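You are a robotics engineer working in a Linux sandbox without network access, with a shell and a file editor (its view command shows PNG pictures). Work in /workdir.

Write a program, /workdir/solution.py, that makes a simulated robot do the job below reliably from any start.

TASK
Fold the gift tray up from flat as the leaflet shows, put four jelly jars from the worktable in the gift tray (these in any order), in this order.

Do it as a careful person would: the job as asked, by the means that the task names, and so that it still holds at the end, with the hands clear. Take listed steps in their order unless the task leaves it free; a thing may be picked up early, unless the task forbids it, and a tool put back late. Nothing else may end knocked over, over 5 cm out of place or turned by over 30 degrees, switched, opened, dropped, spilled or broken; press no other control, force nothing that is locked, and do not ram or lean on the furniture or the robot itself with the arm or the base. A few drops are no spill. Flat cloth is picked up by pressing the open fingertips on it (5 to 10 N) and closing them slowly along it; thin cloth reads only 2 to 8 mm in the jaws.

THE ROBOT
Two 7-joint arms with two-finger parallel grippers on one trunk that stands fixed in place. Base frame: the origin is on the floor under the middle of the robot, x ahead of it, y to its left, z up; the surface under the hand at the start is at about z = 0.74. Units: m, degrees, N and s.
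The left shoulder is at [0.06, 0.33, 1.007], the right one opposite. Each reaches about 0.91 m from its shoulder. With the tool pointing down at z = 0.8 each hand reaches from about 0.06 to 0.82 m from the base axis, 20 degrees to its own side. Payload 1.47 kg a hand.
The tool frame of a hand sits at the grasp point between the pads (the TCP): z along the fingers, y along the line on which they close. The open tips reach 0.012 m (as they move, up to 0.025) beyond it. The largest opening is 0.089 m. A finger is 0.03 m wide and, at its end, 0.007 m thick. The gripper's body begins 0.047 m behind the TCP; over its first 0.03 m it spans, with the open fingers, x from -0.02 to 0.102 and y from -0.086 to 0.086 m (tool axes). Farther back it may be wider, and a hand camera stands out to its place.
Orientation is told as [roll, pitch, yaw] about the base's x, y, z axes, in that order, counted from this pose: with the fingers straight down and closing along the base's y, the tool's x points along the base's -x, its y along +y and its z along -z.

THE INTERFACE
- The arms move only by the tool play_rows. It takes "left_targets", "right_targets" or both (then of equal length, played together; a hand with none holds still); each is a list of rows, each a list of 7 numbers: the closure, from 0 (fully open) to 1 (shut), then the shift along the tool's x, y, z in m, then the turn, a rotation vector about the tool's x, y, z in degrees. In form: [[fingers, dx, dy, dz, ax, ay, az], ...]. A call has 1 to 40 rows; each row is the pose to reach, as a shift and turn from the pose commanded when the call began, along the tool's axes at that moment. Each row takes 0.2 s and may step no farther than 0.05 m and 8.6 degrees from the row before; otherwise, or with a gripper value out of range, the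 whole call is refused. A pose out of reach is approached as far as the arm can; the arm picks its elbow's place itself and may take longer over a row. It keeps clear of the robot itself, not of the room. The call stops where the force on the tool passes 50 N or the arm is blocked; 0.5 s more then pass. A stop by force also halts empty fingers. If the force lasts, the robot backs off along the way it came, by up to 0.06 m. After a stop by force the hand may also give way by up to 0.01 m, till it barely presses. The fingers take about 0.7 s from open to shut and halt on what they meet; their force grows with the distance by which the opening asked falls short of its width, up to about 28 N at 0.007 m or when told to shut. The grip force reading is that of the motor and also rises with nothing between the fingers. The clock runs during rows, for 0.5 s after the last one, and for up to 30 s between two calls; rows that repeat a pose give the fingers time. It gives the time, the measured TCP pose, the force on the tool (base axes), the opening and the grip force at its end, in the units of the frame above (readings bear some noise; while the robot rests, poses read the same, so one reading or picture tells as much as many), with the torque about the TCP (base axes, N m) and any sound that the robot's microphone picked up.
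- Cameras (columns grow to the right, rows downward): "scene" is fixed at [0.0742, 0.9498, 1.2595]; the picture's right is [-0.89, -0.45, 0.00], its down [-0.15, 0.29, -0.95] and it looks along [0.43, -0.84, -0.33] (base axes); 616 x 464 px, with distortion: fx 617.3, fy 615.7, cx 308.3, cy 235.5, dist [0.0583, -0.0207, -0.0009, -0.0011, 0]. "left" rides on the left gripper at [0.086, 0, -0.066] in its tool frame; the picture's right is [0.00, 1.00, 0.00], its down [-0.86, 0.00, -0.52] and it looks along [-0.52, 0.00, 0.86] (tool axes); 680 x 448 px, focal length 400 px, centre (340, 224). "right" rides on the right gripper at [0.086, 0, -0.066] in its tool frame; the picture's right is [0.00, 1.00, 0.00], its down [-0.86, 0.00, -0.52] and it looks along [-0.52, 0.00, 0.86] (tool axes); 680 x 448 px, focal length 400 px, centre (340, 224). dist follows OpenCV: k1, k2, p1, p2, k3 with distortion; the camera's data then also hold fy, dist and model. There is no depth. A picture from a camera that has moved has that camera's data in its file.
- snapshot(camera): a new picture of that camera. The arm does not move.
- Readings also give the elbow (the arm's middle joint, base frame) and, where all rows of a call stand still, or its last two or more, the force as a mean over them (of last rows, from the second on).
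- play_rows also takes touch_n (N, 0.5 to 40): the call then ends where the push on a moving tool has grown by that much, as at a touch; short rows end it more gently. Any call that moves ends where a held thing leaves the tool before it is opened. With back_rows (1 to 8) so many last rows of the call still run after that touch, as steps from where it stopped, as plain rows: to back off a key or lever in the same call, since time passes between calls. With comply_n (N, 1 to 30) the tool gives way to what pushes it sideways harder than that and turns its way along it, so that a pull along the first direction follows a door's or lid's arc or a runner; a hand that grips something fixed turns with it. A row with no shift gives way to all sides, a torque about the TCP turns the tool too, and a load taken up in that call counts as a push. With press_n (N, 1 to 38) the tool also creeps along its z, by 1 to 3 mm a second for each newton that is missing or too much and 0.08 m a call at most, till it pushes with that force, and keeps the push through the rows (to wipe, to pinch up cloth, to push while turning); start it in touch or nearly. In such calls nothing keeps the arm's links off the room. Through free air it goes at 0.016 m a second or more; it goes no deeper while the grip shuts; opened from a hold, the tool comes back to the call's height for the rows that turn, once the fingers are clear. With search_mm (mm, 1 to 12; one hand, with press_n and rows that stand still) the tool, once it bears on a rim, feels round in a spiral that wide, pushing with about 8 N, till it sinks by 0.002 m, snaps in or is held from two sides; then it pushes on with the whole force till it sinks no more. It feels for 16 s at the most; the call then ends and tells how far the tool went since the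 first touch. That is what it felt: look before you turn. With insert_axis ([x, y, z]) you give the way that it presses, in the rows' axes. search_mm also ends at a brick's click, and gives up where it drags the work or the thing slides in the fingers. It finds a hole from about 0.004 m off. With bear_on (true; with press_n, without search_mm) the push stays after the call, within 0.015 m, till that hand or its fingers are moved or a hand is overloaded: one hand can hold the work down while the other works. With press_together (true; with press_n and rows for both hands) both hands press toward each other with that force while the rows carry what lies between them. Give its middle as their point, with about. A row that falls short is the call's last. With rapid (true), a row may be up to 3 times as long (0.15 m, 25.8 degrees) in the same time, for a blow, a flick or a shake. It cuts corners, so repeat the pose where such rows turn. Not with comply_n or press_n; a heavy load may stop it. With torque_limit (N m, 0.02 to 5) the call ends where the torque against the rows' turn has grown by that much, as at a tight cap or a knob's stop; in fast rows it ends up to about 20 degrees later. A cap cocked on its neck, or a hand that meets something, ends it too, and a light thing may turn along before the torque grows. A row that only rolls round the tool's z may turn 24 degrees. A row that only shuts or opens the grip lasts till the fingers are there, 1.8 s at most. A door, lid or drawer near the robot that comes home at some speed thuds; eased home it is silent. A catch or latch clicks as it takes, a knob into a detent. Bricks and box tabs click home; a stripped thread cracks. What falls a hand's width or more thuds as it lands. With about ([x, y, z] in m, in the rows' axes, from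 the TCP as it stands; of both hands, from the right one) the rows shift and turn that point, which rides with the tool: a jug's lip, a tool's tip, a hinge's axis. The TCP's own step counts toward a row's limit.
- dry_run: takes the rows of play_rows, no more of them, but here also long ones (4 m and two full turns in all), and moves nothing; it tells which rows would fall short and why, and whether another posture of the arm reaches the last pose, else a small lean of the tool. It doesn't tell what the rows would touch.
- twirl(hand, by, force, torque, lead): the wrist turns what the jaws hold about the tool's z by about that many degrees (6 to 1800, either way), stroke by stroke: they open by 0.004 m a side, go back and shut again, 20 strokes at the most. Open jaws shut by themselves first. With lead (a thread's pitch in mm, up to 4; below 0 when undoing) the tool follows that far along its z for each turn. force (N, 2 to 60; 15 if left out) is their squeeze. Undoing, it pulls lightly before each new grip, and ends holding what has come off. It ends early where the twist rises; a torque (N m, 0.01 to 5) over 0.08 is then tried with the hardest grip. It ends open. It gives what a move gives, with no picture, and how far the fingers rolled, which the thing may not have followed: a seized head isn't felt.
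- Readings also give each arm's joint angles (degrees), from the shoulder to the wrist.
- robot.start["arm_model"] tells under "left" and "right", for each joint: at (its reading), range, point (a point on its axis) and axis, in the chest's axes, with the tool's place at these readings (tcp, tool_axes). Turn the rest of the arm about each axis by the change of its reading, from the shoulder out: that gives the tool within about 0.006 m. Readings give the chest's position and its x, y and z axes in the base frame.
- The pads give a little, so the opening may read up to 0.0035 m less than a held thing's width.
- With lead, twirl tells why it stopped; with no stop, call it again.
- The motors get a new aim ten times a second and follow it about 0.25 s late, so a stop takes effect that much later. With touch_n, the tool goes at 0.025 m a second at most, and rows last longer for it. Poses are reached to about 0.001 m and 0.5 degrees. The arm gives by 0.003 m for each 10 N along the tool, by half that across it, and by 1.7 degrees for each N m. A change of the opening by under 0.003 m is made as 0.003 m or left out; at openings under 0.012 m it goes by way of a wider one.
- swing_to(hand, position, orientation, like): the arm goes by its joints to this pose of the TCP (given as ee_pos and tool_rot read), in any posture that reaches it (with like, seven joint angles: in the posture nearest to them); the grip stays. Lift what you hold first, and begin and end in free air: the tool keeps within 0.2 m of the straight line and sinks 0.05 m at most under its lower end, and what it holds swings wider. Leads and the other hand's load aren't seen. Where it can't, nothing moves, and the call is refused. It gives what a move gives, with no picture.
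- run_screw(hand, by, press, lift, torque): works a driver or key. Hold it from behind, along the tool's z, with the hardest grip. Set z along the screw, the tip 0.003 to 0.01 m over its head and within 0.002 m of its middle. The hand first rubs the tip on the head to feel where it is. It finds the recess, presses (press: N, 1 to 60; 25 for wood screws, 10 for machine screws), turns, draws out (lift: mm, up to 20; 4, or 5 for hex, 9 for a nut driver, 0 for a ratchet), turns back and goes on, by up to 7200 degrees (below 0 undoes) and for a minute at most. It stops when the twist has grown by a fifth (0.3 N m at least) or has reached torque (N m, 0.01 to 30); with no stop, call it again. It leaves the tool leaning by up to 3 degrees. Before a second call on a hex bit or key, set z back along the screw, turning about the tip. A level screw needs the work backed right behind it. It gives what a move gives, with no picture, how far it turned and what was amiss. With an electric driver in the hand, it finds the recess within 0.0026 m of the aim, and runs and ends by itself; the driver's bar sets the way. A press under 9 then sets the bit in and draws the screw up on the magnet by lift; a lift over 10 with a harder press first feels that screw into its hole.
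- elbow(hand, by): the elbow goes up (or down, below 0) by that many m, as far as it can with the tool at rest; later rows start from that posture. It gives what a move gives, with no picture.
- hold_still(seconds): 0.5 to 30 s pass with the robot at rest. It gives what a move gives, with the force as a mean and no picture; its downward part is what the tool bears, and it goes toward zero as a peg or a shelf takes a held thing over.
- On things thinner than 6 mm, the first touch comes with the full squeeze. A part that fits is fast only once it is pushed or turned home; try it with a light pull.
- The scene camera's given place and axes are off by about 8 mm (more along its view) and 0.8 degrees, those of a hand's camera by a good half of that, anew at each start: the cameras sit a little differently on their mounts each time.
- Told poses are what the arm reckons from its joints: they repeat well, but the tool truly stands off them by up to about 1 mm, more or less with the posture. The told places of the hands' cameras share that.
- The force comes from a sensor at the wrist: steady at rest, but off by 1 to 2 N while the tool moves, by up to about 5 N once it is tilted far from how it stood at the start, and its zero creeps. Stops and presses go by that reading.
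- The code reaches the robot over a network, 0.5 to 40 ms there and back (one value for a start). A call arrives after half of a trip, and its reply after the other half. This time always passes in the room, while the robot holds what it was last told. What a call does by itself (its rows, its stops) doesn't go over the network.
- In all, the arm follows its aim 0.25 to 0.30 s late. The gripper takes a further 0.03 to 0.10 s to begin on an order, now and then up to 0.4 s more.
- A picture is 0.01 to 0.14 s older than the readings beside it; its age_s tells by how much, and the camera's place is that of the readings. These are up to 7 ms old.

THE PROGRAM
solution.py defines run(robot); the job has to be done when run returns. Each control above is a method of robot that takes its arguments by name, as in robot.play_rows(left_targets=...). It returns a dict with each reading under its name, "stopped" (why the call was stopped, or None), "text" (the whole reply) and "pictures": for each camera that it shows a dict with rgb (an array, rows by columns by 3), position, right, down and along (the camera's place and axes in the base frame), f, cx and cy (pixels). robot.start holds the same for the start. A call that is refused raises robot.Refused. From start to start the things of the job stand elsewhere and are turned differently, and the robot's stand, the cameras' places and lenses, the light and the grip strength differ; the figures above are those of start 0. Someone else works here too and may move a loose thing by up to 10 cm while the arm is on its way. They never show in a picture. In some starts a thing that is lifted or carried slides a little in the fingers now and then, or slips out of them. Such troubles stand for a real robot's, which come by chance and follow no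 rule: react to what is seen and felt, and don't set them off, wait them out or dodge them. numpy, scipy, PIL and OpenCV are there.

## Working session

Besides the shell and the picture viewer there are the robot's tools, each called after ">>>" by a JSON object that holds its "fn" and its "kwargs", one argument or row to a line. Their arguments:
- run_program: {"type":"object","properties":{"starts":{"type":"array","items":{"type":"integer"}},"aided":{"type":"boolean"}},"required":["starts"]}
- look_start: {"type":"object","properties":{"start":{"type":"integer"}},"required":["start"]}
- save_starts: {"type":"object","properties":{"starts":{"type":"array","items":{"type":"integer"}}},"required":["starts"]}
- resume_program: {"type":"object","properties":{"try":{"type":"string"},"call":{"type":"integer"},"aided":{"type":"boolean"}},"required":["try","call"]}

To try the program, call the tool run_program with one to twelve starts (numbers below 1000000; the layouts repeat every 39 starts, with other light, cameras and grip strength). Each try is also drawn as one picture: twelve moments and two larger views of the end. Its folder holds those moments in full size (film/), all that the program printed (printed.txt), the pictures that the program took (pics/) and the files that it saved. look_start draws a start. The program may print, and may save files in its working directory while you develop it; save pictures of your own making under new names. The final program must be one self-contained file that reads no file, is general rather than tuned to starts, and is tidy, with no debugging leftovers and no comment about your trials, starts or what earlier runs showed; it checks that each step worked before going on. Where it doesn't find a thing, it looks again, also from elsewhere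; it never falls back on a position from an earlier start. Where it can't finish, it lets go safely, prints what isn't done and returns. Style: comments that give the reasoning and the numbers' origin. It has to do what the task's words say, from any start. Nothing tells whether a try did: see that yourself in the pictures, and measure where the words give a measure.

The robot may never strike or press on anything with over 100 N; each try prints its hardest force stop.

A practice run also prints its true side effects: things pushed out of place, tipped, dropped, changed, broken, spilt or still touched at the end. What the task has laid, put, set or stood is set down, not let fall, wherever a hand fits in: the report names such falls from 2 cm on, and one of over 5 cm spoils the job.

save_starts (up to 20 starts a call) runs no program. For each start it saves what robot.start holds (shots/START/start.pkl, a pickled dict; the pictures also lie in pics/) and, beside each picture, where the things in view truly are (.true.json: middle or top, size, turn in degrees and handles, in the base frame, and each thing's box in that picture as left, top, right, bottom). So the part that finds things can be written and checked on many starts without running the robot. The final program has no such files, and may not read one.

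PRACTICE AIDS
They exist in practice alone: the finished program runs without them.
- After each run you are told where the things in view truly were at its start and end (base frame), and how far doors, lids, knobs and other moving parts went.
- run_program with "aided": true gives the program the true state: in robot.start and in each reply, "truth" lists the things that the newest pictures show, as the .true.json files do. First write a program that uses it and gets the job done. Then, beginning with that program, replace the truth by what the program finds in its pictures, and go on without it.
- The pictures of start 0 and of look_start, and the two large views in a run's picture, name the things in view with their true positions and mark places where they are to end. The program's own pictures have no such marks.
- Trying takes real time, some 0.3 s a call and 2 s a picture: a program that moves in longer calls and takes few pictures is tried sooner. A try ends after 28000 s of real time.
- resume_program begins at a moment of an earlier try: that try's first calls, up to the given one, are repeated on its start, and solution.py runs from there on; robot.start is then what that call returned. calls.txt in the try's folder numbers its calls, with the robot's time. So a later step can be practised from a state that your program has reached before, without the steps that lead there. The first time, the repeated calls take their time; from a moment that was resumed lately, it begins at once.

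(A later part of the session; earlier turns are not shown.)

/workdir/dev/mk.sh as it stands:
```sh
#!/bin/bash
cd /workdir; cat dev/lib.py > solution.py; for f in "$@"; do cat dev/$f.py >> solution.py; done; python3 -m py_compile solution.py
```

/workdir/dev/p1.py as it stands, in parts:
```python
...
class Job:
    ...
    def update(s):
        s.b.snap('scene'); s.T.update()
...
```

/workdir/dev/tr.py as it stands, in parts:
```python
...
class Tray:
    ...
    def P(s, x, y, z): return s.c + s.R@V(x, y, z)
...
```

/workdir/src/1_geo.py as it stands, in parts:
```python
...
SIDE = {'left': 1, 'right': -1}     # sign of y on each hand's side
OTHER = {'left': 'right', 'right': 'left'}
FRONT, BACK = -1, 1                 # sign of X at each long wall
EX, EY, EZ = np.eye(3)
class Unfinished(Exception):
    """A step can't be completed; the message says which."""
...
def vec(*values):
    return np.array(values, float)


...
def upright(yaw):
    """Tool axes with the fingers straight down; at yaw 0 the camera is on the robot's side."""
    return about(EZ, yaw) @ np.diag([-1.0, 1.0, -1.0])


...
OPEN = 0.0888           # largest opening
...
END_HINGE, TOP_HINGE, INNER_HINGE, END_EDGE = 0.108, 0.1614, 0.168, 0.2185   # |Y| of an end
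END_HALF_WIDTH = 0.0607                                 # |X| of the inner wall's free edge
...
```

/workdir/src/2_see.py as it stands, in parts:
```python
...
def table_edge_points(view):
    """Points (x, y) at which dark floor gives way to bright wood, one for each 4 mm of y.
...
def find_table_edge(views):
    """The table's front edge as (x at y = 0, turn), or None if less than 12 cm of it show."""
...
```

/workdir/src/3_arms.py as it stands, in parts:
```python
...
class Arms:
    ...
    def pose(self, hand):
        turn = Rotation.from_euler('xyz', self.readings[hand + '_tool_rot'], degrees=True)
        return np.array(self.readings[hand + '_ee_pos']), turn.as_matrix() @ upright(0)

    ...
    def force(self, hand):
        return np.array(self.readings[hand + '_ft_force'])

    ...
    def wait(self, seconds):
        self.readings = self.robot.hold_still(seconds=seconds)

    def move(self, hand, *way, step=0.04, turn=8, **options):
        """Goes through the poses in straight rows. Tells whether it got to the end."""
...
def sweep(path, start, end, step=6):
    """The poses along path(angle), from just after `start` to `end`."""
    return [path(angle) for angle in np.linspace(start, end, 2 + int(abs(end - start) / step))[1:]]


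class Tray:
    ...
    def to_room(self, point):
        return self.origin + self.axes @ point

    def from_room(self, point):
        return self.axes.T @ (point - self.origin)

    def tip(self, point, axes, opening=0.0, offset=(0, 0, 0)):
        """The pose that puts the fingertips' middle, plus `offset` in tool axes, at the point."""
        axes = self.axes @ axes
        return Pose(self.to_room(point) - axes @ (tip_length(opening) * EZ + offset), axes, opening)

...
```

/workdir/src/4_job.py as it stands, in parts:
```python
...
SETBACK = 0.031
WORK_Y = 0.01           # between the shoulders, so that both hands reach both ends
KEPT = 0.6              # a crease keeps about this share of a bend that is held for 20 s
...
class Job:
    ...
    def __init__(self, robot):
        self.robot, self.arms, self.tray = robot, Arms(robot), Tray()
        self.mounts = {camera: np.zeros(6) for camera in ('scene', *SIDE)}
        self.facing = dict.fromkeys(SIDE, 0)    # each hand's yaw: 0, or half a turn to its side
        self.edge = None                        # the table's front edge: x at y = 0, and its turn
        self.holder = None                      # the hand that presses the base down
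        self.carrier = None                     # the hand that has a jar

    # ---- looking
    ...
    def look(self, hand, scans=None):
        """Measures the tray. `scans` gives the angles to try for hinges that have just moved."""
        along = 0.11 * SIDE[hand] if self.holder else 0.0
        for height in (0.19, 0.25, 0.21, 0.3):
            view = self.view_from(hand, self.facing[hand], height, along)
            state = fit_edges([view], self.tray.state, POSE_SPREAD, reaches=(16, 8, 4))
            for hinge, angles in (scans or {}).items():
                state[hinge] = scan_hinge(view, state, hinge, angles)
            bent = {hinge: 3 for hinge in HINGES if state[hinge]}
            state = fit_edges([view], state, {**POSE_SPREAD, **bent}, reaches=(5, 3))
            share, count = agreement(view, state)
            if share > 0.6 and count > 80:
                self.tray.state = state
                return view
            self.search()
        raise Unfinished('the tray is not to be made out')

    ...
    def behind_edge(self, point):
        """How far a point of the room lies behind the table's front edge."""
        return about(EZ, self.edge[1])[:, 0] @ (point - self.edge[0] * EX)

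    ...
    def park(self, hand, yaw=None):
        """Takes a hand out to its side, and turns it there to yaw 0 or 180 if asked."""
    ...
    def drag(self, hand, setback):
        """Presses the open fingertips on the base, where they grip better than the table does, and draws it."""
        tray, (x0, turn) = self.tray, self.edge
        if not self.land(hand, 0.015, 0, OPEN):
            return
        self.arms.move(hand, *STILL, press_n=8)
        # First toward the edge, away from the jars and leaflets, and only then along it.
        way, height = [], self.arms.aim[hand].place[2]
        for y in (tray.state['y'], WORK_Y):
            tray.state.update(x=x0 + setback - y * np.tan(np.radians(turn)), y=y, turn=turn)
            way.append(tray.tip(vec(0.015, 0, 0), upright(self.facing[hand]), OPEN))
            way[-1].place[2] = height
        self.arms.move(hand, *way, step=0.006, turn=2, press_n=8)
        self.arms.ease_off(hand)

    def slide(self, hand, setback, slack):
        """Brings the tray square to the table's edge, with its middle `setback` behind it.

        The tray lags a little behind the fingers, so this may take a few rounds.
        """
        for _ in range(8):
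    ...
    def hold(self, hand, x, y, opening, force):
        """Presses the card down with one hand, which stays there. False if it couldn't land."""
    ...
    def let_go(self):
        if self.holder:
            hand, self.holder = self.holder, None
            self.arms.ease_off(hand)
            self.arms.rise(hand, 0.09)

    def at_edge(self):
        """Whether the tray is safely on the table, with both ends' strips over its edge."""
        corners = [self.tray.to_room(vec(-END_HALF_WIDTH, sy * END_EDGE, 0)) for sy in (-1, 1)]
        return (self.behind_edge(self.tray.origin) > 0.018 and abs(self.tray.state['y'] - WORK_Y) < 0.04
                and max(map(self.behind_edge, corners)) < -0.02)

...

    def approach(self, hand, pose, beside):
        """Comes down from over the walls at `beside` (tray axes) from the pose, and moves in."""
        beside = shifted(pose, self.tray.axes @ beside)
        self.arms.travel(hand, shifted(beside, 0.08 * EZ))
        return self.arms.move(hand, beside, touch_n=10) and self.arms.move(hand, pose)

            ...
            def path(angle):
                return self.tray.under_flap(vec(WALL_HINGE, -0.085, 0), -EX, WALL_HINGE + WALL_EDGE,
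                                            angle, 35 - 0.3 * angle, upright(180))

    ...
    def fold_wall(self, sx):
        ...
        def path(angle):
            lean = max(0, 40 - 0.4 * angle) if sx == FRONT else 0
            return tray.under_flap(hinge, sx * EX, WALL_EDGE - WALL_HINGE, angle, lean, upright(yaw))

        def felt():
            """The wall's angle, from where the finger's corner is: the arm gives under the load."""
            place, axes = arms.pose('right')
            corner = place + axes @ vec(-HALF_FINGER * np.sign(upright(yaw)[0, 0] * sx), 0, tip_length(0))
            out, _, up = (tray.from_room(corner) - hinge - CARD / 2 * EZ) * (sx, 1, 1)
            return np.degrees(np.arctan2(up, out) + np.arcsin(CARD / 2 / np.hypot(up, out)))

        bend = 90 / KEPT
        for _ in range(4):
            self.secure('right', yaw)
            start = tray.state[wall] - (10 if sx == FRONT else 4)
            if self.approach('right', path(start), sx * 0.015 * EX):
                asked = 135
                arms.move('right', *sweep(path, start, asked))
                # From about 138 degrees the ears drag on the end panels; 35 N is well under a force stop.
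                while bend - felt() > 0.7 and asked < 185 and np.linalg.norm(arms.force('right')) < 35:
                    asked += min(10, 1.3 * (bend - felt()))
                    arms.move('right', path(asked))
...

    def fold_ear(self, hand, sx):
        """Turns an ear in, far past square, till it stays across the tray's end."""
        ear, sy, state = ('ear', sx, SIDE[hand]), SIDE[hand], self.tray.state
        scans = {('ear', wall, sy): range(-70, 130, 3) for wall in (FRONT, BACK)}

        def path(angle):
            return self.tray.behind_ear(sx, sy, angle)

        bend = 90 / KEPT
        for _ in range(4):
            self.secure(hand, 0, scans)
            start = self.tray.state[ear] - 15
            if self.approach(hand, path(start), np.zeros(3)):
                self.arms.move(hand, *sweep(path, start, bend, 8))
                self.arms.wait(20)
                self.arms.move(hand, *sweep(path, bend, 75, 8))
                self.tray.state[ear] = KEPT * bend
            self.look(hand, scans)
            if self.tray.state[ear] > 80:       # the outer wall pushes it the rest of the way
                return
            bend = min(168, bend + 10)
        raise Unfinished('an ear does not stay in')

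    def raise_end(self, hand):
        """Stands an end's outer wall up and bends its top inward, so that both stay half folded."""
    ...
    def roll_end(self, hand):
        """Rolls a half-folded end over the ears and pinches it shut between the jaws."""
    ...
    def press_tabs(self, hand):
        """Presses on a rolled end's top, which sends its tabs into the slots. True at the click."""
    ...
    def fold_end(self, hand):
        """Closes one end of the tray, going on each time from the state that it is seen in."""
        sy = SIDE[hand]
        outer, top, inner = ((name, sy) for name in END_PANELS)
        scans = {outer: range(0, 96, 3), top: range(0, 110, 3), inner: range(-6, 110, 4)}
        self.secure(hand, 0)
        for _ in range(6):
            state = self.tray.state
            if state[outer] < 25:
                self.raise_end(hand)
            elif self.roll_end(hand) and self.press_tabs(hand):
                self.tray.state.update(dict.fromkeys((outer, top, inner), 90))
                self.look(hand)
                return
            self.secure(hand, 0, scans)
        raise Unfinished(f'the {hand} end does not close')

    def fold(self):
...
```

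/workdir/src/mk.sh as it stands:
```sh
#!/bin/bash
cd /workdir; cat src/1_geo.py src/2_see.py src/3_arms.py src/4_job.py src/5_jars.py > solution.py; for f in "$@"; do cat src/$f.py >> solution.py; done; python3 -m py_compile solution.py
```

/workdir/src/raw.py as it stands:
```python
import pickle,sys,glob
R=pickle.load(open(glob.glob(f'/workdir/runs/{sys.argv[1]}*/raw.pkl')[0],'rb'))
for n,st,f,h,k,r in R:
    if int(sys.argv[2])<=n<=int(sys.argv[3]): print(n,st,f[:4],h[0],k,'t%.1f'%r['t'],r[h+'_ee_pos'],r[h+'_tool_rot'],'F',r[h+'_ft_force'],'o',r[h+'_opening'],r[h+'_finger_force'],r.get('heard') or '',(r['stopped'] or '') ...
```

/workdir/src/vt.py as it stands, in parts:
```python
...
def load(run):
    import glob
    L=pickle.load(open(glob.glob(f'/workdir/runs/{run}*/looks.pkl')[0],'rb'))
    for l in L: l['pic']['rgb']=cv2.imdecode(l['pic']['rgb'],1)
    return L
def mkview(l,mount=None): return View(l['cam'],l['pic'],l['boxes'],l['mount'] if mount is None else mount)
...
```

>>> {"fn": "run_program", "kwargs": {
  "starts": [0],
  "aided": true
}}

```text
start 0: the program ran to its end; ended at 443 s after 262 calls; force stops 0; side effects: none; picture: runs/030_start0/film.png
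truly, at the start (base frame, m): gift tray middle [0.564, -0.047, 0.741], turned -91.0 degrees; jelly jar middle [0.733, 0.012, 0.768], turned -73.0 degrees; gift tray inside top [0.568, -0.047, 0.743], turned -91.0 degrees; jelly jar middle [0.806, -0.077, 0.768], turned -88.0 degrees; jelly jar middle [0.769, -0.182, 0.768], turned -62.0 degrees; jelly jar middle [0.72, -0.071, 0.768], turned -85.0 degrees; gift tray right front ear middle [0.47, -0.18, 0.741], turned to 0.0 degrees (shut 90.0, open 0.0); gift tray left front ear middle [0.474, 0.089, 0.741], turned to 0.0 degrees (shut 90.0, open 0.0); gift tray left wall top middle [0.567, 0.118, 0.741], turned to 0.0 degrees (shut 90.0, open 0.0); gift tray left outer wall middle [0.566, 0.088, 0.741], turned to 0.0 degrees (shut 90.0, open 0.0); gift tray right wall top middle [0.562, -0.212, 0.741], turned to 0.0 degrees (shut 90.0, open 0.0); gift tray left inner wall middle [0.567, 0.147, 0.741], turned to 0.0 degrees (shut 90.0, open 0.0); gift tray right inner wall middle [0.561, -0.241, 0.741], turned to 0.0 degrees (shut 90.0, open 0.0); gift tray right outer wall middle [0.562, -0.182, 0.741], turned to 0.0 degrees (shut 90.0, open 0.0); gift tray front wall middle [0.471, -0.046, 0.741], turned to 0.0 degrees (shut 90.0, open 0.0); gift tray left back ear middle [0.658, 0.086, 0.741], turned to 0.0 degrees (shut 90.0, open 0.0)
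truly, at the end (base frame, m): gift tray middle [0.456, 0.009, 0.741], turned -88.0 degrees; jelly jar middle [0.733, 0.012, 0.768], turned -73.0 degrees; gift tray inside top [0.46, 0.009, 0.743], turned -88.0 degrees; jelly jar middle [0.806, -0.077, 0.768], turned -88.0 degrees; jelly jar middle [0.769, -0.182, 0.768], turned -62.0 degrees; jelly jar middle [0.72, -0.071, 0.768], turned -85.0 degrees; gift tray front wall middle [0.392, 0.008, 0.768], turned to 96.4 degrees (shut 90.0, open 0.0); gift tray back wall middle [0.546, 0.012, 0.754], turned to 26.8 degrees (shut 90.0, open 0.0); gift tray left front ear middle [0.368, 0.133, 0.769], turned to -45.2 degrees (shut 90.0, open 0.0); gift tray right front ear middle [0.375, -0.119, 0.769], turned to -45.2 degrees (shut 90.0, open 0.0); gift tray left outer wall middle [0.452, 0.144, 0.742], turned to 0.2 degrees (shut 90.0, open 0.0); gift tray right outer wall middle [0.46, -0.126, 0.742], turned to 0.1 degrees (shut 90.0, open 0.0); gift tray left back ear middle [0.541, 0.146, 0.753], turned to -0.2 degrees (shut 90.0, open 0.0); gift tray right back ear middle [0.549, -0.123, 0.753], turned to 0.2 degrees (shut 90.0, open 0.0); gift tray right inner wall middle [0.461, -0.185, 0.742], turned to -0.0 degrees (shut 90.0, open 0.0); gift tray left wall top middle [0.452, 0.174, 0.742], turned to -0.0 degrees (shut 90.0, open 0.0)
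truly, parts that move: gift tray right front ear turns from 90 (shut) to 0 (open) degrees: 0 at the start, -78.9 to 0 on the way, -45.2 at the end; gift tray left front ear turns from 90 (shut) to 0 (open) degrees: 0 at the start, -78.9 to 0 on the way, -45.2 at the end; gift tray left wall top turns from 90 (shut) to 0 (open) degrees: 0 at the start, 0 to 0 on the way, -0 at the end; gift tray left outer wall turns from 90 (shut) to 0 (open) degrees: 0 at the start, 0 to 4.1 on the way, 0.2 at the end; gift tray right wall top turns from 90 (shut) to 0 (open) degrees: 0 at the start, 0 to 0 on the way, -0 at the end; gift tray left inner wall turns from 90 (shut) to 0 (open) degrees: 0 at the start, 0 to 0 on the way, -0 at the end; gift tray right inner wall turns from 90 (shut) to 0 (open) degrees: 0 at the start, 0 to 0 on the way, -0 at the end; gift tray right outer wall turns from 90 (shut) to 0 (open) degrees: 0 at the start, 0 to 1.4 on the way, 0.1 at the end
edge [ 0.4191 -0.2124]
   . 10 r 0.88/279 sb143 y-51 t-0.9(-2 -4 +0.1) 
   . 18 r 0.93/272 sb54 y2 t-1.4(-3 -4 -0.4) 
cal right [-3.4  0.2 -2.6  8.2 -1.8 -8.5] sb57 y7 t-0.9(-0 +1 +0.1) 
cal left [-2.1 -5.5 -2.9 -1.2  0.4  2.6] sb57 y7 t-1.3(-0 +1 -0.3) 
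edge [0.4229 0.0682]
prepare[] 0-47 t=74 ->None sb53 y7 t-1.3(-0 +1 -0.3) 
   . 50 l 0.99/300 sb53 y7 t-1.1(-0 +1 -0.1) 
   . 58 l 0.99/298 sb33 y8 t-0.1(-0 +0 -0.1) 
   . 65 r 0.93/219 sb34 y7 t0.7(-1 +0 +0.7) 
   . 78 l 0.78/243 sb33 y11 t-1.1(-2 -1 -0.1) w+26
crease_back_wall[] 47-78 t=131 ->None sb33 y11 t-1.1(-2 -1 -0.1) w+26
   . 81 l 0.75/231 sb32 y12 t-1.1(-2 -0 -0.1) w+26
   . 89 l 0.79/237 sb33 y11 t-1.1(-1 +0 -0.1) w+26
   . 97 l 0.78/238 sb33 y11 t-1.0(-1 -0 -0.0) w+26
   . 105 l 0.83/251 sb33 y11 t-1.1(-1 +0 -0.1) w+26
   . 113 l 0.80/245 sb33 y10 t-1.0(-2 -1 -0.0) w+26
   . 121 l 0.80/242 sb33 y11 t-0.9(-1 -0 +0.1) w+26
   . 128 r 0.98/187 sb33 y10 t-0.4(-3 -0 +0.6) w+27
   . 140 r 0.98/175 sb41 y10 t1.8(-1 +1 +0.8) w-85 e---6 e-+-30/-7 w+27
   . 142 r 0.99/182 sb42 y9 t1.7(-1 +0 +0.7) w-85 e---6 e-+-30/-7 w+26
   . 148 l 0.89/313 sb35 y13 t1.7(-0 +0 -0.3) w-86 e---5 e-+-30/-7 w+28
   . 156 l 0.88/290 sb33 y12 t1.2(-0 +1 +0.2) w-86 e---5 e-+-29/-7 w+27
   . 164 l 0.89/295 sb33 y12 t1.2(+0 +1 +0.2) w-86 e---5 e-+-29/-7 w+27
   . 172 l 0.88/293 sb32 y11 t1.1(-1 +0 +0.1) w-85 e---5 e-+-28/-7 w+28
   . 179 r 0.99/182 sb34 y10 t1.3(-0 -0 +0.3) w-84 e---6 e-+-28/-7 w+27
   . 192 r 0.98/196 sb35 y10 t1.7(-1 -0 +0.7) w-96 e---44 e-+-30/-45 w+27
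fold_wall[-1] 78-192 t=343 ->None sb35 y10 t1.7(-1 -0 +0.7) w-96 e---44 e-+-30/-45 w+27
   . 195 r 0.98/396 sb37 y10 t1.3(+1 +1 +0.3) w-96 e---44 e-+-30/-45 w+25
   . 200 l 0.91/310 sb32 y12 t1.6(-1 +0 -0.4) w-97 e---44 e-+-30/-45 w+27
   . 208 l 0.92/297 sb32 y12 t1.6(-0 +1 -0.4) w-97 e---44 e-+-30/-45 w+28
   . 216 l 0.93/297 sb32 y11 t1.6(-0 +0 -0.4) w-97 e---44 e-+-30/-45 w+28
   . 224 l 0.92/294 sb32 y11 t1.6(+0 +1 -0.4) w-97 e---44 e-+-30/-45 w+28
   . 232 l 0.92/299 sb32 y11 t1.5(-1 +1 -0.5) w-97 e---44 e-+-30/-45 w+28
   . 240 l 0.93/297 sb33 y10 t1.5(-1 +0 -0.5) w-97 e---44 e-+-30/-45 w+28
   . 248 l 0.92/295 sb32 y10 t1.5(-1 +0 -0.5) w-97 e---44 e-+-30/-45 w+28
   . 256 l 0.92/295 sb33 y10 t1.5(-1 +1 -0.5) w-97 e---44 e-+-30/-45 w+28
Not finished: the tray does not slide into place
END 262 calls
```

```bash
cd /workdir && python3 src/raw.py 030 51 55 | cut -c1-170;  python3 src/raw.py 030 201 205| cut -c1-170; python3 src/raw.py 030 129 139| cut -c1-170; python3 src/raw.py 030 180 190| cut -c1-170; python3 - <<'E'
exec(open('src/vt.py').read())
L=load('030'); M=L[-1]['job']['mounts']
for l in L[3:22]:
    if l['cam']!='scene':
        v=mkview(l,M[l['cam']]); P=table_edge_points(v)
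        if len(P)>15: print(l['call'],l['cam'],np.round(v.place,2),find_table_edge([v]),len(P),np.round(P[::len(P)//4].ravel(),4))
E
```

```text
51 land play l {} t78.8 [0.4907, 0.0064, 0.827] [0.1, -0.1, 178.7] F [0.1, -0.1, 0.1] o 0.0888 0.0  
52 land play l {'touch_n': 8} t82.1 [0.4907, 0.0065, 0.7572] [-0.1, 0.3, 179.1] F [0.1, 0.1, -0.1] o 0.0888 0.1  
53 slide play l {'press_n': 8} t83.2 [0.4916, 0.0058, 0.755] [-0.1, 0.4, 179.1] F [-2.2, 1.3, 8.7] o 0.0892 1.0  
54 slide play l {'press_n': 8} t84.8 [0.4714, 0.0082, 0.7548] [0.4, 0.2, -179.8] F [2.5, -1.8, 7.2] o 0.0895 0.7  
55 slide play l {} t86.1 [0.4689, 0.0104, 0.7846] [0.1, -0.3, -179.9] F [-0.1, 0.1, 0.1] o 0.0888 0.0  
201 land play l {} t359.6 [0.4689, 0.0129, 0.8265] [0.0, 0.0, -178.7] F [-0.3, 0.3, 0.1] o 0.0888 0.1  
202 land play l {'touch_n': 8} t363.0 [0.4702, 0.013, 0.7567] [0.0, 0.0, -178.2] F [-0.3, 0.5, 0.2] o 0.0888 0.1  
203 slide play l {'press_n': 8} t364.1 [0.4708, 0.012, 0.7551] [0.0, 0.1, -178.2] F [-3.5, 2.8, 9.7] o 0.0892 0.8  
204 slide play l {'press_n': 8} t365.0 [0.4704, 0.0111, 0.7553] [0.0, 0.0, -179.6] F [-0.6, 3.1, 7.2] o 0.0892 0.3  
205 slide play l {} t366.4 [0.4681, 0.0103, 0.7861] [0.2, -0.2, -179.9] F [-0.2, 0.3, 0.2] o 0.0888 0.1  
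129 approach play r {} t200.6 [0.3036, -0.0491, 0.8086] [-0.3, 43.9, 179.4] F [0.1, -0.3, 1.0] o 0.0 21.0  
130 approach play r {'touch_n': 10} t204.3 [0.304, -0.0488, 0.7278] [0.3, 44.1, 179.8] F [0.2, -0.1, 0.6] o 0.0 20.6  
131 approach play r {} t205.1 [0.3195, -0.0491, 0.7281] [0.3, 44.1, 179.8] F [0.1, 0.2, 0.8] o 0.0 20.6  
132 fold_wall play r {} t210.6 [0.4008, -0.0483, 0.7974] [0.1, 0.1, 179.8] F [-3.8, -0.7, 4.5] o 0.0 22.4  
133 fold_wall play r {} t211.3 [0.4058, -0.0482, 0.7928] [-0.1, 0.2, 179.7] F [-2.5, 0.2, 5.4] o 0.0 22.1  
134 fold_wall play r {} t212.0 [0.4093, -0.0481, 0.7895] [0.1, 0.4, 179.7] F [-5.7, -2.6, 12.2] o 0.0 21.7  
135 fold_wall play r {} t212.8 [0.4099, -0.0481, 0.7885] [0.0, 0.5, 179.7] F [-5.0, -2.1, 12.2] o 0.0 21.3  
136 fold_wall hold r {'seconds': 25} t238.3 [0.4109, -0.0482, 0.7879] [-0.1, 0.5, 179.6] F [-3.4, -1.9, 10.4] o 0.0 21.8  
137 fold_wall play r {} t241.8 [0.3571, -0.0493, 0.8002] [0.2, 9.7, 179.6] F [-0.1, 0.0, -0.1] o 0.0 21.0  
138 fold_wall play r {} t242.9 [0.3578, -0.0489, 0.8446] [0.2, 9.7, 179.6] F [-0.2, -0.1, -0.1] o 0.0 20.8  
139 fold_wall play r {} t245.2 [0.4723, -0.0998, 0.9415] [-0.1, 0.3, 179.6] F [-0.2, -0.1, -0.3] o 0.0888 0.0  
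180 approach play r {} t299.6 [0.3438, -0.0532, 0.8804] [0.0, 10.1, -178.5] F [-0.1, -0.2, 0.1] o 0.0 21.6  
181 approach play r {'touch_n': 10} t303.4 [0.3445, -0.053, 0.7998] [0.0, 10.0, -178.6] F [-0.2, -0.3, 0.0] o 0.0 22.8  
182 approach play r {} t304.9 [0.359, -0.0521, 0.8005] [0.0, 10.0, -178.7] F [0.0, -0.2, -0.1] o 0.0 22.2  
183 fold_wall play r {} t307.6 [0.4026, -0.051, 0.7951] [0.1, 0.1, -178.5] F [-3.2, 0.7, 1.6] o 0.0 21.7  
184 fold_wall play r {} t308.3 [0.4061, -0.0508, 0.7917] [0.2, 0.0, -178.6] F [-6.2, -1.7, 6.4] o 0.0 22.1  
185 fold_wall play r {} t309.1 [0.4088, -0.0507, 0.7888] [0.3, 0.1, -178.5] F [-11.1, -4.3, 14.9] o 0.0 21.6  
186 fold_wall play r {} t309.8 [0.411, -0.0509, 0.7856] [0.4, 0.2, -178.5] F [-13.3, -5.7, 19.9] o 0.0 21.8  
187 fold_wall play r {} t310.5 [0.4139, -0.0507, 0.7795] [0.4, 0.4, -178.6] F [-12.4, -7.2, 22.3] o 0.0 22.3  
188 fold_wall hold r {'seconds': 25} t336.0 [0.4153, -0.0507, 0.7796] [0.3, 0.4, -178.7] F [-9.4, -5.4, 21.0] o 0.0 22.4  
189 fold_wall play r {} t339.9 [0.3596, -0.0524, 0.8007] [0.2, 9.8, -178.8] F [-0.1, -0.3, -0.1] o 0.0 22.5  
190 fold_wall play r {} t341.1 [0.3596, -0.0521, 0.8447] [0.2, 9.8, -178.7] F [0.0, -0.5, -0.1] o 0.0 22.0  
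8 right [ 0.69 -0.04  1.06] (np.float64(0.42246502864087687), np.float64(0.42092468039526876)) 104 [ 0.4253 -0.374   0.4244 -0.254   0.4237 -0.15    0.4227 -0.046 ]
10 right [ 0.68 -0.04  1.01] (np.float64(0.4229420664486985), np.float64(0.38129016108834823)) 71 [ 0.4244 -0.334   0.4238 -0.174   0.4238 -0.106   0.4232 -0.038   0.4224  0.03  ]
22 right [0.47 0.08 1.04] (np.float64(0.42127409739576466), np.float64(0.2437992205374351)) 59 [ 0.4232 -0.418   0.4229 -0.362   0.4227 -0.306   0.4223 -0.25    0.2172 -0.154 ]
28 right [ 0.47 -0.03  1.  ] (np.float64(0.4205885005142154), np.float64(0.27661896602697394)) 68 [ 0.423  -0.47    0.4226 -0.402   0.422  -0.334   0.4219 -0.266 ]
30 right [ 0.57 -0.14  0.98] (np.float64(0.42129111469390035), np.float64(0.36890672819357356)) 38 [ 0.4234 -0.362   0.4234 -0.306   0.4232 -0.27    0.423  -0.234   0.2473 -0.114 ]
33 left [ 0.6  -0.06  1.06] (np.float64(0.4223736219123242), np.float64(-0.07191777903157143)) 30 [ 0.422  -0.358   0.4219 -0.33    0.422  -0.274   0.4219 -0.246   0.422  -0.218 ]
47 right [ 0.55 -0.26  1.06] (np.float64(0.42085219941517515), np.float64(0.25996666398781465)) 71 [ 0.4225 -0.534   0.4229 -0.466   0.4225 -0.382   0.4224 -0.29    0.2266 -0.198 ]
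```

```bash
cd /workdir && python3 - <<'E'
import pickle
R=pickle.load(open('/workdir/runs/030_start0/raw.pkl','rb'))
for n,st,f,h,k,r in R:
    if 122<=n<=139 or 175<=n<=177 or 183<=n<=189: print(n,st,h[0],k,r['left_ee_pos'],r['left_tool_rot'],r['left_ft_force'],r['left_opening'],r['left_joint angles'] if n in(126,177) else '')
print([(n,st,h) for n,st,f,h,k,r in R if f=='swing_to'])
E
```

```text
122 land l {} [0.4591, 0.0717, 0.8396] [-0.2, -0.2, 179.0] [-0.2, -0.2, 0.6] 0.0 
123 land l {'touch_n': 8} [0.4597, 0.0729, 0.7696] [0.2, 0.0, 179.0] [-0.3, -0.1, 0.4] 0.0 
124 secure l {'press_n': 3} [0.4599, 0.0726, 0.7674] [0.2, 0.0, 179.0] [-1.0, 0.3, 2.8] 0.0 
125 secure l {'press_n': 35, 'bear_on': True} [0.4615, 0.0716, 0.767] [0.2, 0.2, 178.9] [-10.8, 7.1, 33.3] 0.0 
126 secure l {'press_n': 35, 'bear_on': True} [0.4614, 0.0718, 0.767] [0.6, 0.5, 178.9] [-5.8, 3.2, 34.9] 0.0 [19.8, 21.1, 12.6, 127.6, -8.1, 31.3, 37.3]
127 secure r {} [0.4614, 0.0717, 0.767] [0.6, 0.5, 178.9] [-5.9, 3.4, 35.3] 0.0 
129 approach r {} [0.4614, 0.0717, 0.767] [0.7, 0.5, 178.9] [-5.5, 3.2, 34.6] 0.0 
130 approach r {'touch_n': 10} [0.4615, 0.0717, 0.767] [0.7, 0.5, 178.9] [-5.3, 2.9, 34.5] 0.0 
131 approach r {} [0.4615, 0.0717, 0.767] [0.7, 0.6, 178.9] [-5.5, 3.4, 35.0] 0.0 
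132 fold_wall r {} [0.4644, 0.0707, 0.7668] [0.8, 0.9, 179.5] [-1.0, 2.8, 35.7] 0.0 
133 fold_wall r {} [0.4645, 0.0707, 0.7668] [0.8, 0.9, 179.5] [-1.1, 2.7, 35.8] 0.0 
134 fold_wall r {} [0.4645, 0.0706, 0.7668] [0.8, 0.9, 179.5] [-0.8, 2.8, 35.2] 0.0 
135 fold_wall r {} [0.4645, 0.0706, 0.7668] [0.8, 0.9, 179.5] [-0.6, 2.7, 35.3] 0.0 
136 fold_wall r {'seconds': 25} [0.4647, 0.0706, 0.7668] [0.9, 0.9, 179.4] [-0.2, 2.5, 35.4] 0.0 
137 fold_wall r {} [0.4647, 0.0706, 0.7668] [0.9, 0.9, 179.4] [-0.1, 1.5, 35.0] 0.0 
138 fold_wall r {} [0.4647, 0.0705, 0.7668] [0.9, 1.0, 179.4] [0.0, 1.5, 35.0] 0.0 
139 fold_wall r {} [0.4647, 0.0705, 0.7668] [0.9, 0.9, 179.4] [-0.1, 1.5, 35.2] 0.0 
175 secure l {'press_n': 3} [0.4571, 0.0732, 0.7674] [-0.3, 0.2, -178.8] [-1.1, 0.8, 3.4] 0.0 
176 secure l {'press_n': 35, 'bear_on': True} [0.459, 0.0723, 0.767] [-0.3, 0.3, -178.8] [-11.4, 7.8, 35.4] 0.0 
177 secure l {'press_n': 35, 'bear_on': True} [0.4588, 0.0725, 0.767] [0.3, 0.7, -178.8] [-5.4, 2.8, 36.1] 0.0 [21.0, 20.7, 11.6, 128.1, -8.2, 31.1, 40.0]
183 fold_wall r {} [0.4591, 0.0724, 0.7671] [0.3, 0.8, -178.9] [-5.1, 2.7, 35.9] 0.0 
184 fold_wall r {} [0.4591, 0.0724, 0.7671] [0.3, 0.8, -178.8] [-4.8, 2.6, 35.7] 0.0 
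185 fold_wall r {} [0.4592, 0.0724, 0.7671] [0.3, 0.8, -178.8] [-4.3, 2.6, 35.2] 0.0 
186 fold_wall r {} [0.4592, 0.0724, 0.7671] [0.3, 0.8, -178.7] [-3.7, 2.9, 35.1] 0.0 
187 fold_wall r {} [0.4593, 0.0726, 0.7671] [0.6, 0.8, -178.7] [-3.4, 3.7, 34.8] 0.0 
188 fold_wall r {'seconds': 25} [0.4601, 0.0727, 0.7671] [0.7, 0.9, -178.6] [-2.1, 3.4, 33.9] 0.0 
189 fold_wall r {} [0.4602, 0.0727, 0.7671] [0.7, 0.9, -178.6] [-2.8, 3.3, 35.2] 0.0 
[(5, 'park', 'left'), (45, 'park', 'left'), (76, 'park', 'right'), (146, 'park', 'right')]
```

```bash
cd /workdir && python3 - <<'E'
s=open('src/4_job.py').read()
a=s.index("        # First toward the edge, away from the jars and leaflets"); b=s.index("        self.arms.move(hand, *way, step=0.006")
s=s[:a]+'''        # First toward the edge, away from the jars and leaflets, and only then along it.
        track = [(tray.state['x'], tray.state['y'])]
        track += [(x0 + setback - y * np.tan(np.radians(turn)), y) for y in (tray.state['y'], WORK_Y)]
        # The fingertips are too close together to turn a tray that stands, but one that slides
        # follows them by a degree in 10 mm. So it is slid to and fro for as long as that takes.
        start = tray.state['turn']
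        while (lengths := np.linalg.norm(np.diff(track, axis=0), axis=1)).sum() < 0.01 * abs(turn - start):
            track += [(track[2][0], WORK_Y + np.clip(0.005 * abs(turn - start), 0.015, 0.05)), track[2]]
        way, height = [], self.arms.aim[hand].place[2]
        for (x, y), share in zip(track[1:], np.cumsum(lengths) / lengths.sum()):
            tray.state.update(x=x, y=y, turn=start + (turn - start) * share)
            way.append(tray.tip(vec(0.015, 0, 0), upright(self.facing[hand]), OPEN))
            way[-1].place[2] = height
'''+s[b:]
a=s.index("    def at_edge(self):"); b=s.index("    def approach(")
s=s[:a]+'''    def at_edge(self, sy=0):
        """Whether the tray lies safely at the table's edge, with the strip of end `sy` well over it."""
        corner = self.tray.to_room(vec(-END_HALF_WIDTH, sy * END_EDGE, 0))
        return (0.018 < self.behind_edge(self.tray.origin) < 0.048 and abs(self.tray.state['y'] - WORK_Y) < 0.04
                and abs(self.tray.state['turn'] - self.edge[1]) < 6 and (not sy or self.behind_edge(corner) < -0.02))

    def secure(self, worker, yaw, overhang=0, spot=0.003, opening=0.0, force=35):
        """Has the other hand hold the tray down at the table's edge, and the worker look at it.

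        The holder presses at X = `spot`, on its own half; 35 N keep the tray in place under the
        20 N that a wall takes. `overhang` names an end whose strip has to be over the edge.
        """
        holder = OTHER[worker]
        spot = vec(spot, 0.062 * SIDE[holder], 0)
        if self.holder != holder:
            self.let_go()
        if self.holder is None or self.facing[worker] != yaw * SIDE[worker]:
            self.park(worker, yaw)
        for _ in range(4):
            if self.holder is None:
                if self.facing[holder] == 0:
                    self.park(holder, 180)
                self.slide(holder, SETBACK, 0.005)
                if not self.hold(holder, *spot[:2], opening, force):
                    continue
            if self.seen_by != worker:
                self.look(worker)
            astray = self.tray.from_room(self.arms.pose(holder)[0]) - spot
            if self.at_edge(overhang) and np.hypot(*astray[:2]) < 0.015:
                return
            self.let_go()
            self.park(worker)
        raise Unfinished('the tray does not stay in place')

'''+s[b:]
s=s.replace("""        self.carrier = None                     # the hand that has a jar
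""","""        self.seen_by = None                     # the hand that last measured the tray
        self.carrier = None                     # the hand that has a jar
""")
s=s.replace("""                self.tray.state = state
                return view
""","""                self.tray.state, self.seen_by = state, hand
                return view
""")
a=s.index("        bend = 90 / KEPT\n        for _ in range(4):\n            self.secure('right', yaw)"); b=s.index("    def fold_ear(")
s=s[:a]+'''        bend = 91 / KEPT
        for _ in range(6):
            self.secure('right', yaw)
            # The first bend is the stiffest and shifts the tray, so it is measured again before the rest.
            fresh = tray.state[wall] < 45
            start, asked = tray.state[wall] - (10 if sx == FRONT else 4), 135
            if self.approach('right', path(start), sx * 0.015 * EX):
                arms.move('right', *sweep(path, start, asked))
                if not fresh:
                    # From about 138 degrees the ears drag on the end panels; 35 N is well under a force stop.
                    while bend - felt() > 0.7 and asked < 185 and np.linalg.norm(arms.force('right')) < 35:
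                        asked += min(10, 1.3 * (bend - felt()))
                        arms.move('right', path(asked))
                    arms.wait(25)
                    tray.state.update({('ear', sx, sy): -30 for sy in (-1, 1)})
                arms.move('right', *sweep(path, asked, 50 if fresh else 75))
                tray.state[wall] = 65 if fresh else KEPT * bend
            self.look('right', scans)
            tray.state['ear', sx, 1] = tray.state['ear', sx, -1]    # out of sight, but bent alike
            # Folding the ears takes about 4 degrees off again, and the ends need 84.
            if tray.state[wall] > 88.5:
                return
            if not fresh:
                bend = min(168, bend + (91 - tray.state[wall]) / KEPT)
        raise Unfinished('a long wall does not stay up')

'''+s[b:]
s=s.replace("""            self.secure(hand, 0, scans)
            start = self.tray.state[ear] - 15""","""            self.secure(hand, 0)
            start = self.tray.state[ear] - 15""")
s=s.replace("""ear, sy, state = ('ear', sx, SIDE[hand]), SIDE[hand], self.tray.state
        scans = {('ear', wall, sy): range(-70, 130, 3) for wall in (FRONT, BACK)}
""","""ear, sy = ('ear', sx, SIDE[hand]), SIDE[hand]
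""").replace("""            self.look(hand, scans)
            if self.tray.state[ear] > 80:""","""            self.look(hand, {ear: range(-70, 130, 3)})
            if self.tray.state[ear] > 80:""")
a=s.index("        self.secure(hand, 0)\n        for _ in range(6):\n            state = self.tray.state"); b=s.index("        raise Unfinished(f'the {hand} end does not close')")
s=s[:a]+'''        for _ in range(6):
            flat = self.tray.state[outer] < 25
            self.secure(hand, 0, overhang=sy if flat else 0)
            if flat:
                self.raise_end(hand)
            elif self.roll_end(hand) and self.press_tabs(hand):
                self.tray.state.update(dict.fromkeys((outer, top, inner), 90))
                self.look(hand)
                return
            self.look(hand, scans)
'''+s[b:]
open('src/4_job.py','w').write(s)
E
src/mk.sh dbg
```

```text
(no output)
```

>>> {"fn": "run_program", "kwargs": {
  "starts": [18],
  "aided": true
}}

```text
start 18: the program ran to its end; ended at 650 s after 288 calls; force stops 1, the hardest at 50 N; side effects: none; picture: runs/031_start18/film.png
truly, at the start (base frame, m): gift tray middle [0.586, 0.089, 0.742], turned -129.0 degrees; jelly jar middle [0.778, 0.02, 0.768], turned -95.0 degrees; gift tray inside top [0.589, 0.086, 0.743], turned -129.0 degrees; jelly jar middle [0.772, 0.187, 0.768], turned -71.0 degrees; jelly jar middle [0.767, -0.117, 0.768], turned -114.0 degrees; jelly jar middle [0.784, 0.094, 0.768], turned -106.0 degrees; gift tray front wall middle [0.514, 0.147, 0.742], turned to -0.0 degrees (shut 90.0, open 0.0); gift tray left front ear middle [0.599, 0.251, 0.742], turned to 0.0 degrees (shut 90.0, open 0.0); gift tray right inner wall middle [0.464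, -0.062, 0.742], turned to 0.0 degrees (shut 90.0, open 0.0); gift tray right wall top middle [0.482, -0.039, 0.742], turned to -0.0 degrees (shut 90.0, open 0.0); gift tray left outer wall middle [0.671, 0.193, 0.741], turned to -0.0 degrees (shut 90.0, open 0.0); gift tray right front ear middle [0.43, 0.042, 0.742], turned to 0.0 degrees (shut 90.0, open 0.0); gift tray left wall top middle [0.69, 0.217, 0.741], turned to 0.0 degrees (shut 90.0, open 0.0); gift tray right outer wall middle [0.501, -0.016, 0.742], turned to 0.0 degrees (shut 90.0, open 0.0); gift tray right back ear middle [0.573, -0.074, 0.741], turned to 0.0 degrees (shut 90.0, open 0.0); gift tray left inner wall middle [0.708, 0.239, 0.741], turned to 0.0 degrees (shut 90.0, open 0.0)
truly, at the end (base frame, m): gift tray middle [0.458, 0.014, 0.741], turned -89.0 degrees; jelly jar middle [0.778, 0.02, 0.768], turned -95.0 degrees; gift tray inside top [0.462, 0.014, 0.743], turned -89.0 degrees; jelly jar middle [0.772, 0.187, 0.768], turned -71.0 degrees; jelly jar middle [0.767, -0.117, 0.768], turned -114.0 degrees; jelly jar middle [0.784, 0.094, 0.768], turned -106.0 degrees; gift tray right front ear middle [0.422, -0.092, 0.768], turned to 88.8 degrees (shut 90.0, open 0.0); gift tray right back ear middle [0.498, -0.092, 0.767], turned to 86.6 degrees (shut 90.0, open 0.0); gift tray back wall middle [0.525, 0.015, 0.768], turned to 89.1 degrees (shut 90.0, open 0.0); gift tray front wall middle [0.391, 0.012, 0.768], turned to 88.0 degrees (shut 90.0, open 0.0); gift tray right outer wall middle [0.461, -0.121, 0.742], turned to 0.8 degrees (shut 90.0, open 0.0); gift tray left inner wall middle [0.456, 0.132, 0.805], turned to 39.9 degrees (shut 90.0, open 0.0); gift tray right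 wall top middle [0.461, -0.151, 0.742], turned to 0.1 degrees (shut 90.0, open 0.0); gift tray right inner wall middle [0.462, -0.18, 0.743], turned to -0.0 degrees (shut 90.0, open 0.0); gift tray left front ear middle [0.418, 0.119, 0.768], turned to 88.8 degrees (shut 90.0, open 0.0); gift tray left back ear middle [0.493, 0.121, 0.767], turned to 86.6 degrees (shut 90.0, open 0.0)
truly, parts that move: gift tray front wall turns from 90 (shut) to 0 (open) degrees: -0 at the start, -0 to 155 on the way, 88 at the end; gift tray left front ear turns from 90 (shut) to 0 (open) degrees: 0 at the start, -59.8 to 148.7 on the way, 88.8 at the end; gift tray right inner wall turns from 90 (shut) to 0 (open) degrees: 0 at the start, 0 to 0 on the way, -0 at the end; gift tray right wall top turns from 90 (shut) to 0 (open) degrees: -0 at the start, -0 to 0.1 on the way, 0.1 at the end; gift tray left outer wall turns from 90 (shut) to 0 (open) degrees: -0 at the start, -0 to 90.5 on the way, 52.1 at the end; gift tray right front ear turns from 90 (shut) to 0 (open) degrees: 0 at the start, -59.8 to 149.2 on the way, 88.8 at the end; gift tray left wall top turns from 90 (shut) to 0 (open) degrees: 0 at the start, 0 to 93.7 on the way, 52 at the end; gift tray right outer wall turns from 90 (shut) to 0 (open) degrees: 0 at the start, 0 to 1.4 on the way, 0.8 at the end
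-1 t-2.7(-1 +0 +0.3) 
   . 80 l 0.99/283 sb62 y-0 t-2.8(+0 +1 +0.2) 
   . 88 l 0.99/285 sb32 y7 t-1.0(-1 +2 +0.0) 
   . 95 r 0.99/203 sb32 y5 t-0.8(-1 -0 +0.2) 
   . 107 l 0.89/249 sb31 y10 t-2.7(-1 +1 +0.3) w+25
crease_back_wall[] 77-107 t=186 ->None sb31 y10 t-2.7(-1 +1 +0.3) w+25
   . 110 l 0.83/241 sb31 y10 t-2.6(-1 +1 +0.4) w+25
   . 118 l 0.95/269 sb33 y12 t-1.9(-0 +1 +0.1) w+25
   . 126 l 0.95/272 sb32 y14 t-1.3(-0 +1 -0.3) w+25
   . 133 r 0.98/175 sb31 y13 t-0.9(-3 +1 +0.1) w+26
   . 141 r 0.98/169 sb40 y12 t2.7(-2 +0 +0.7) w-58/55 e--2 w+26
   . 153 r 0.99/192 sb42 y12 t2.5(-1 +0 -0.5) w-93 e---33 e-+-30/-33 w+25
fold_wall[-1] 107-153 t=288 ->None sb42 y12 t2.5(-1 +0 -0.5) w-93 e---33 e-+-33 w+25
   . 162 r 0.98/325 sb40 y12 t1.9(-1 +1 -0.1) w-92 e---33 e-+-33 w+67/64 e+--3/0
   . 176 r 0.97/346 sb41 y12 t1.8(-1 -0 -0.2) w-92 e---33 e-+-33 w+96 e+--43/-41 e++-30/-41
fold_wall[1] 153-176 t=359 ->None sb41 y12 t1.8(-1 -0 -0.2) w-92 e---33 e-+-33 w+96 e+--43/-41 e++-43/-41
   . 185 r 0.88/291 sb40 y12 t1.7(+0 +1 -0.3) w-92 e---33 e-+-33 w+96/90 e+-88 e++-43/-41
fold_ear['right', 1] 176-185 t=398 ->None sb40 y12 t1.7(+0 +1 -0.3) w-92 e---33 e-+-33 w+96/90 e+-88 e++-43/-41
   . 194 r 0.87/254 sb39 y11 t2.1(-1 +0 +0.1) w-89 e--89 e-+-33 w+97/90 e+-88 e++-43/-41
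fold_ear['right', -1] 185-194 t=436 ->None sb39 y11 t2.1(-1 +0 +0.1) w-89 e--89 e-+-33 w+97/90 e+-88 e++-43/-41
   . 202 r 0.77/429 sb34 y16 t2.4(-1 +1 +0.4) w-89 e--89 e-+-33 w+99/90 e+-84/87 e++-43/-41
   . 210 r 0.77/419 sb30 y13 t1.2(-1 +1 +0.2) w-89 e--89 e-+-33 w+100/90 e+-84/87 e++-43/-41
   . 218 r 0.77/425 sb32 y11 t1.0(-2 +1 +0.0) w-89 e--89 e-+-33 w+99/90 e+-84/87 e++-43/-41
   . 225 l 0.87/264 sb34 y13 t1.1(+0 +2 +0.1) w-88 e--89 e-+-33 w+93/90 e+-84/87 e++-43/-41
   . 234 l 0.93/274 sb34 y13 t1.1(+0 +2 +0.1) w-88 e--89 e-+-33 w+90 e+-84/87 e++86
fold_ear['left', 1] 194-234 t=532 ->None sb34 y13 t1.1(+0 +2 +0.1) w-88 e--89 e-+-33 w+90 e+-84/87 e++86
   . 243 l 0.96/289 sb34 y13 t1.1(+0 +1 +0.1) w-88 e--89 e-+90 w+90 e+-84/87 e++86
fold_ear['left', -1] 234-243 t=570 ->None sb34 y13 t1.1(+0 +1 +0.1) w-88 e--89 e-+90 w+90 e+-84/87 e++86
raise_end['left'] 243-251 t=609 ->None o0.0504
   . 253 l 0.71/207 sb35 y18 t1.2(+1 +6 +0.2) w-87 e--89 e-+88 w+90 e+-84/87 e++86/90 o+57/52 t+46/48
  ! 263 roll_end l [] in row 1 (right hand): the force on the tool passed its limit  [-1.1, 1.0, 2.6]
roll_end['left'] 253-265 t=630 ->False o0.0364
Not finished: the tray is not to be made out
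END 288 calls
```

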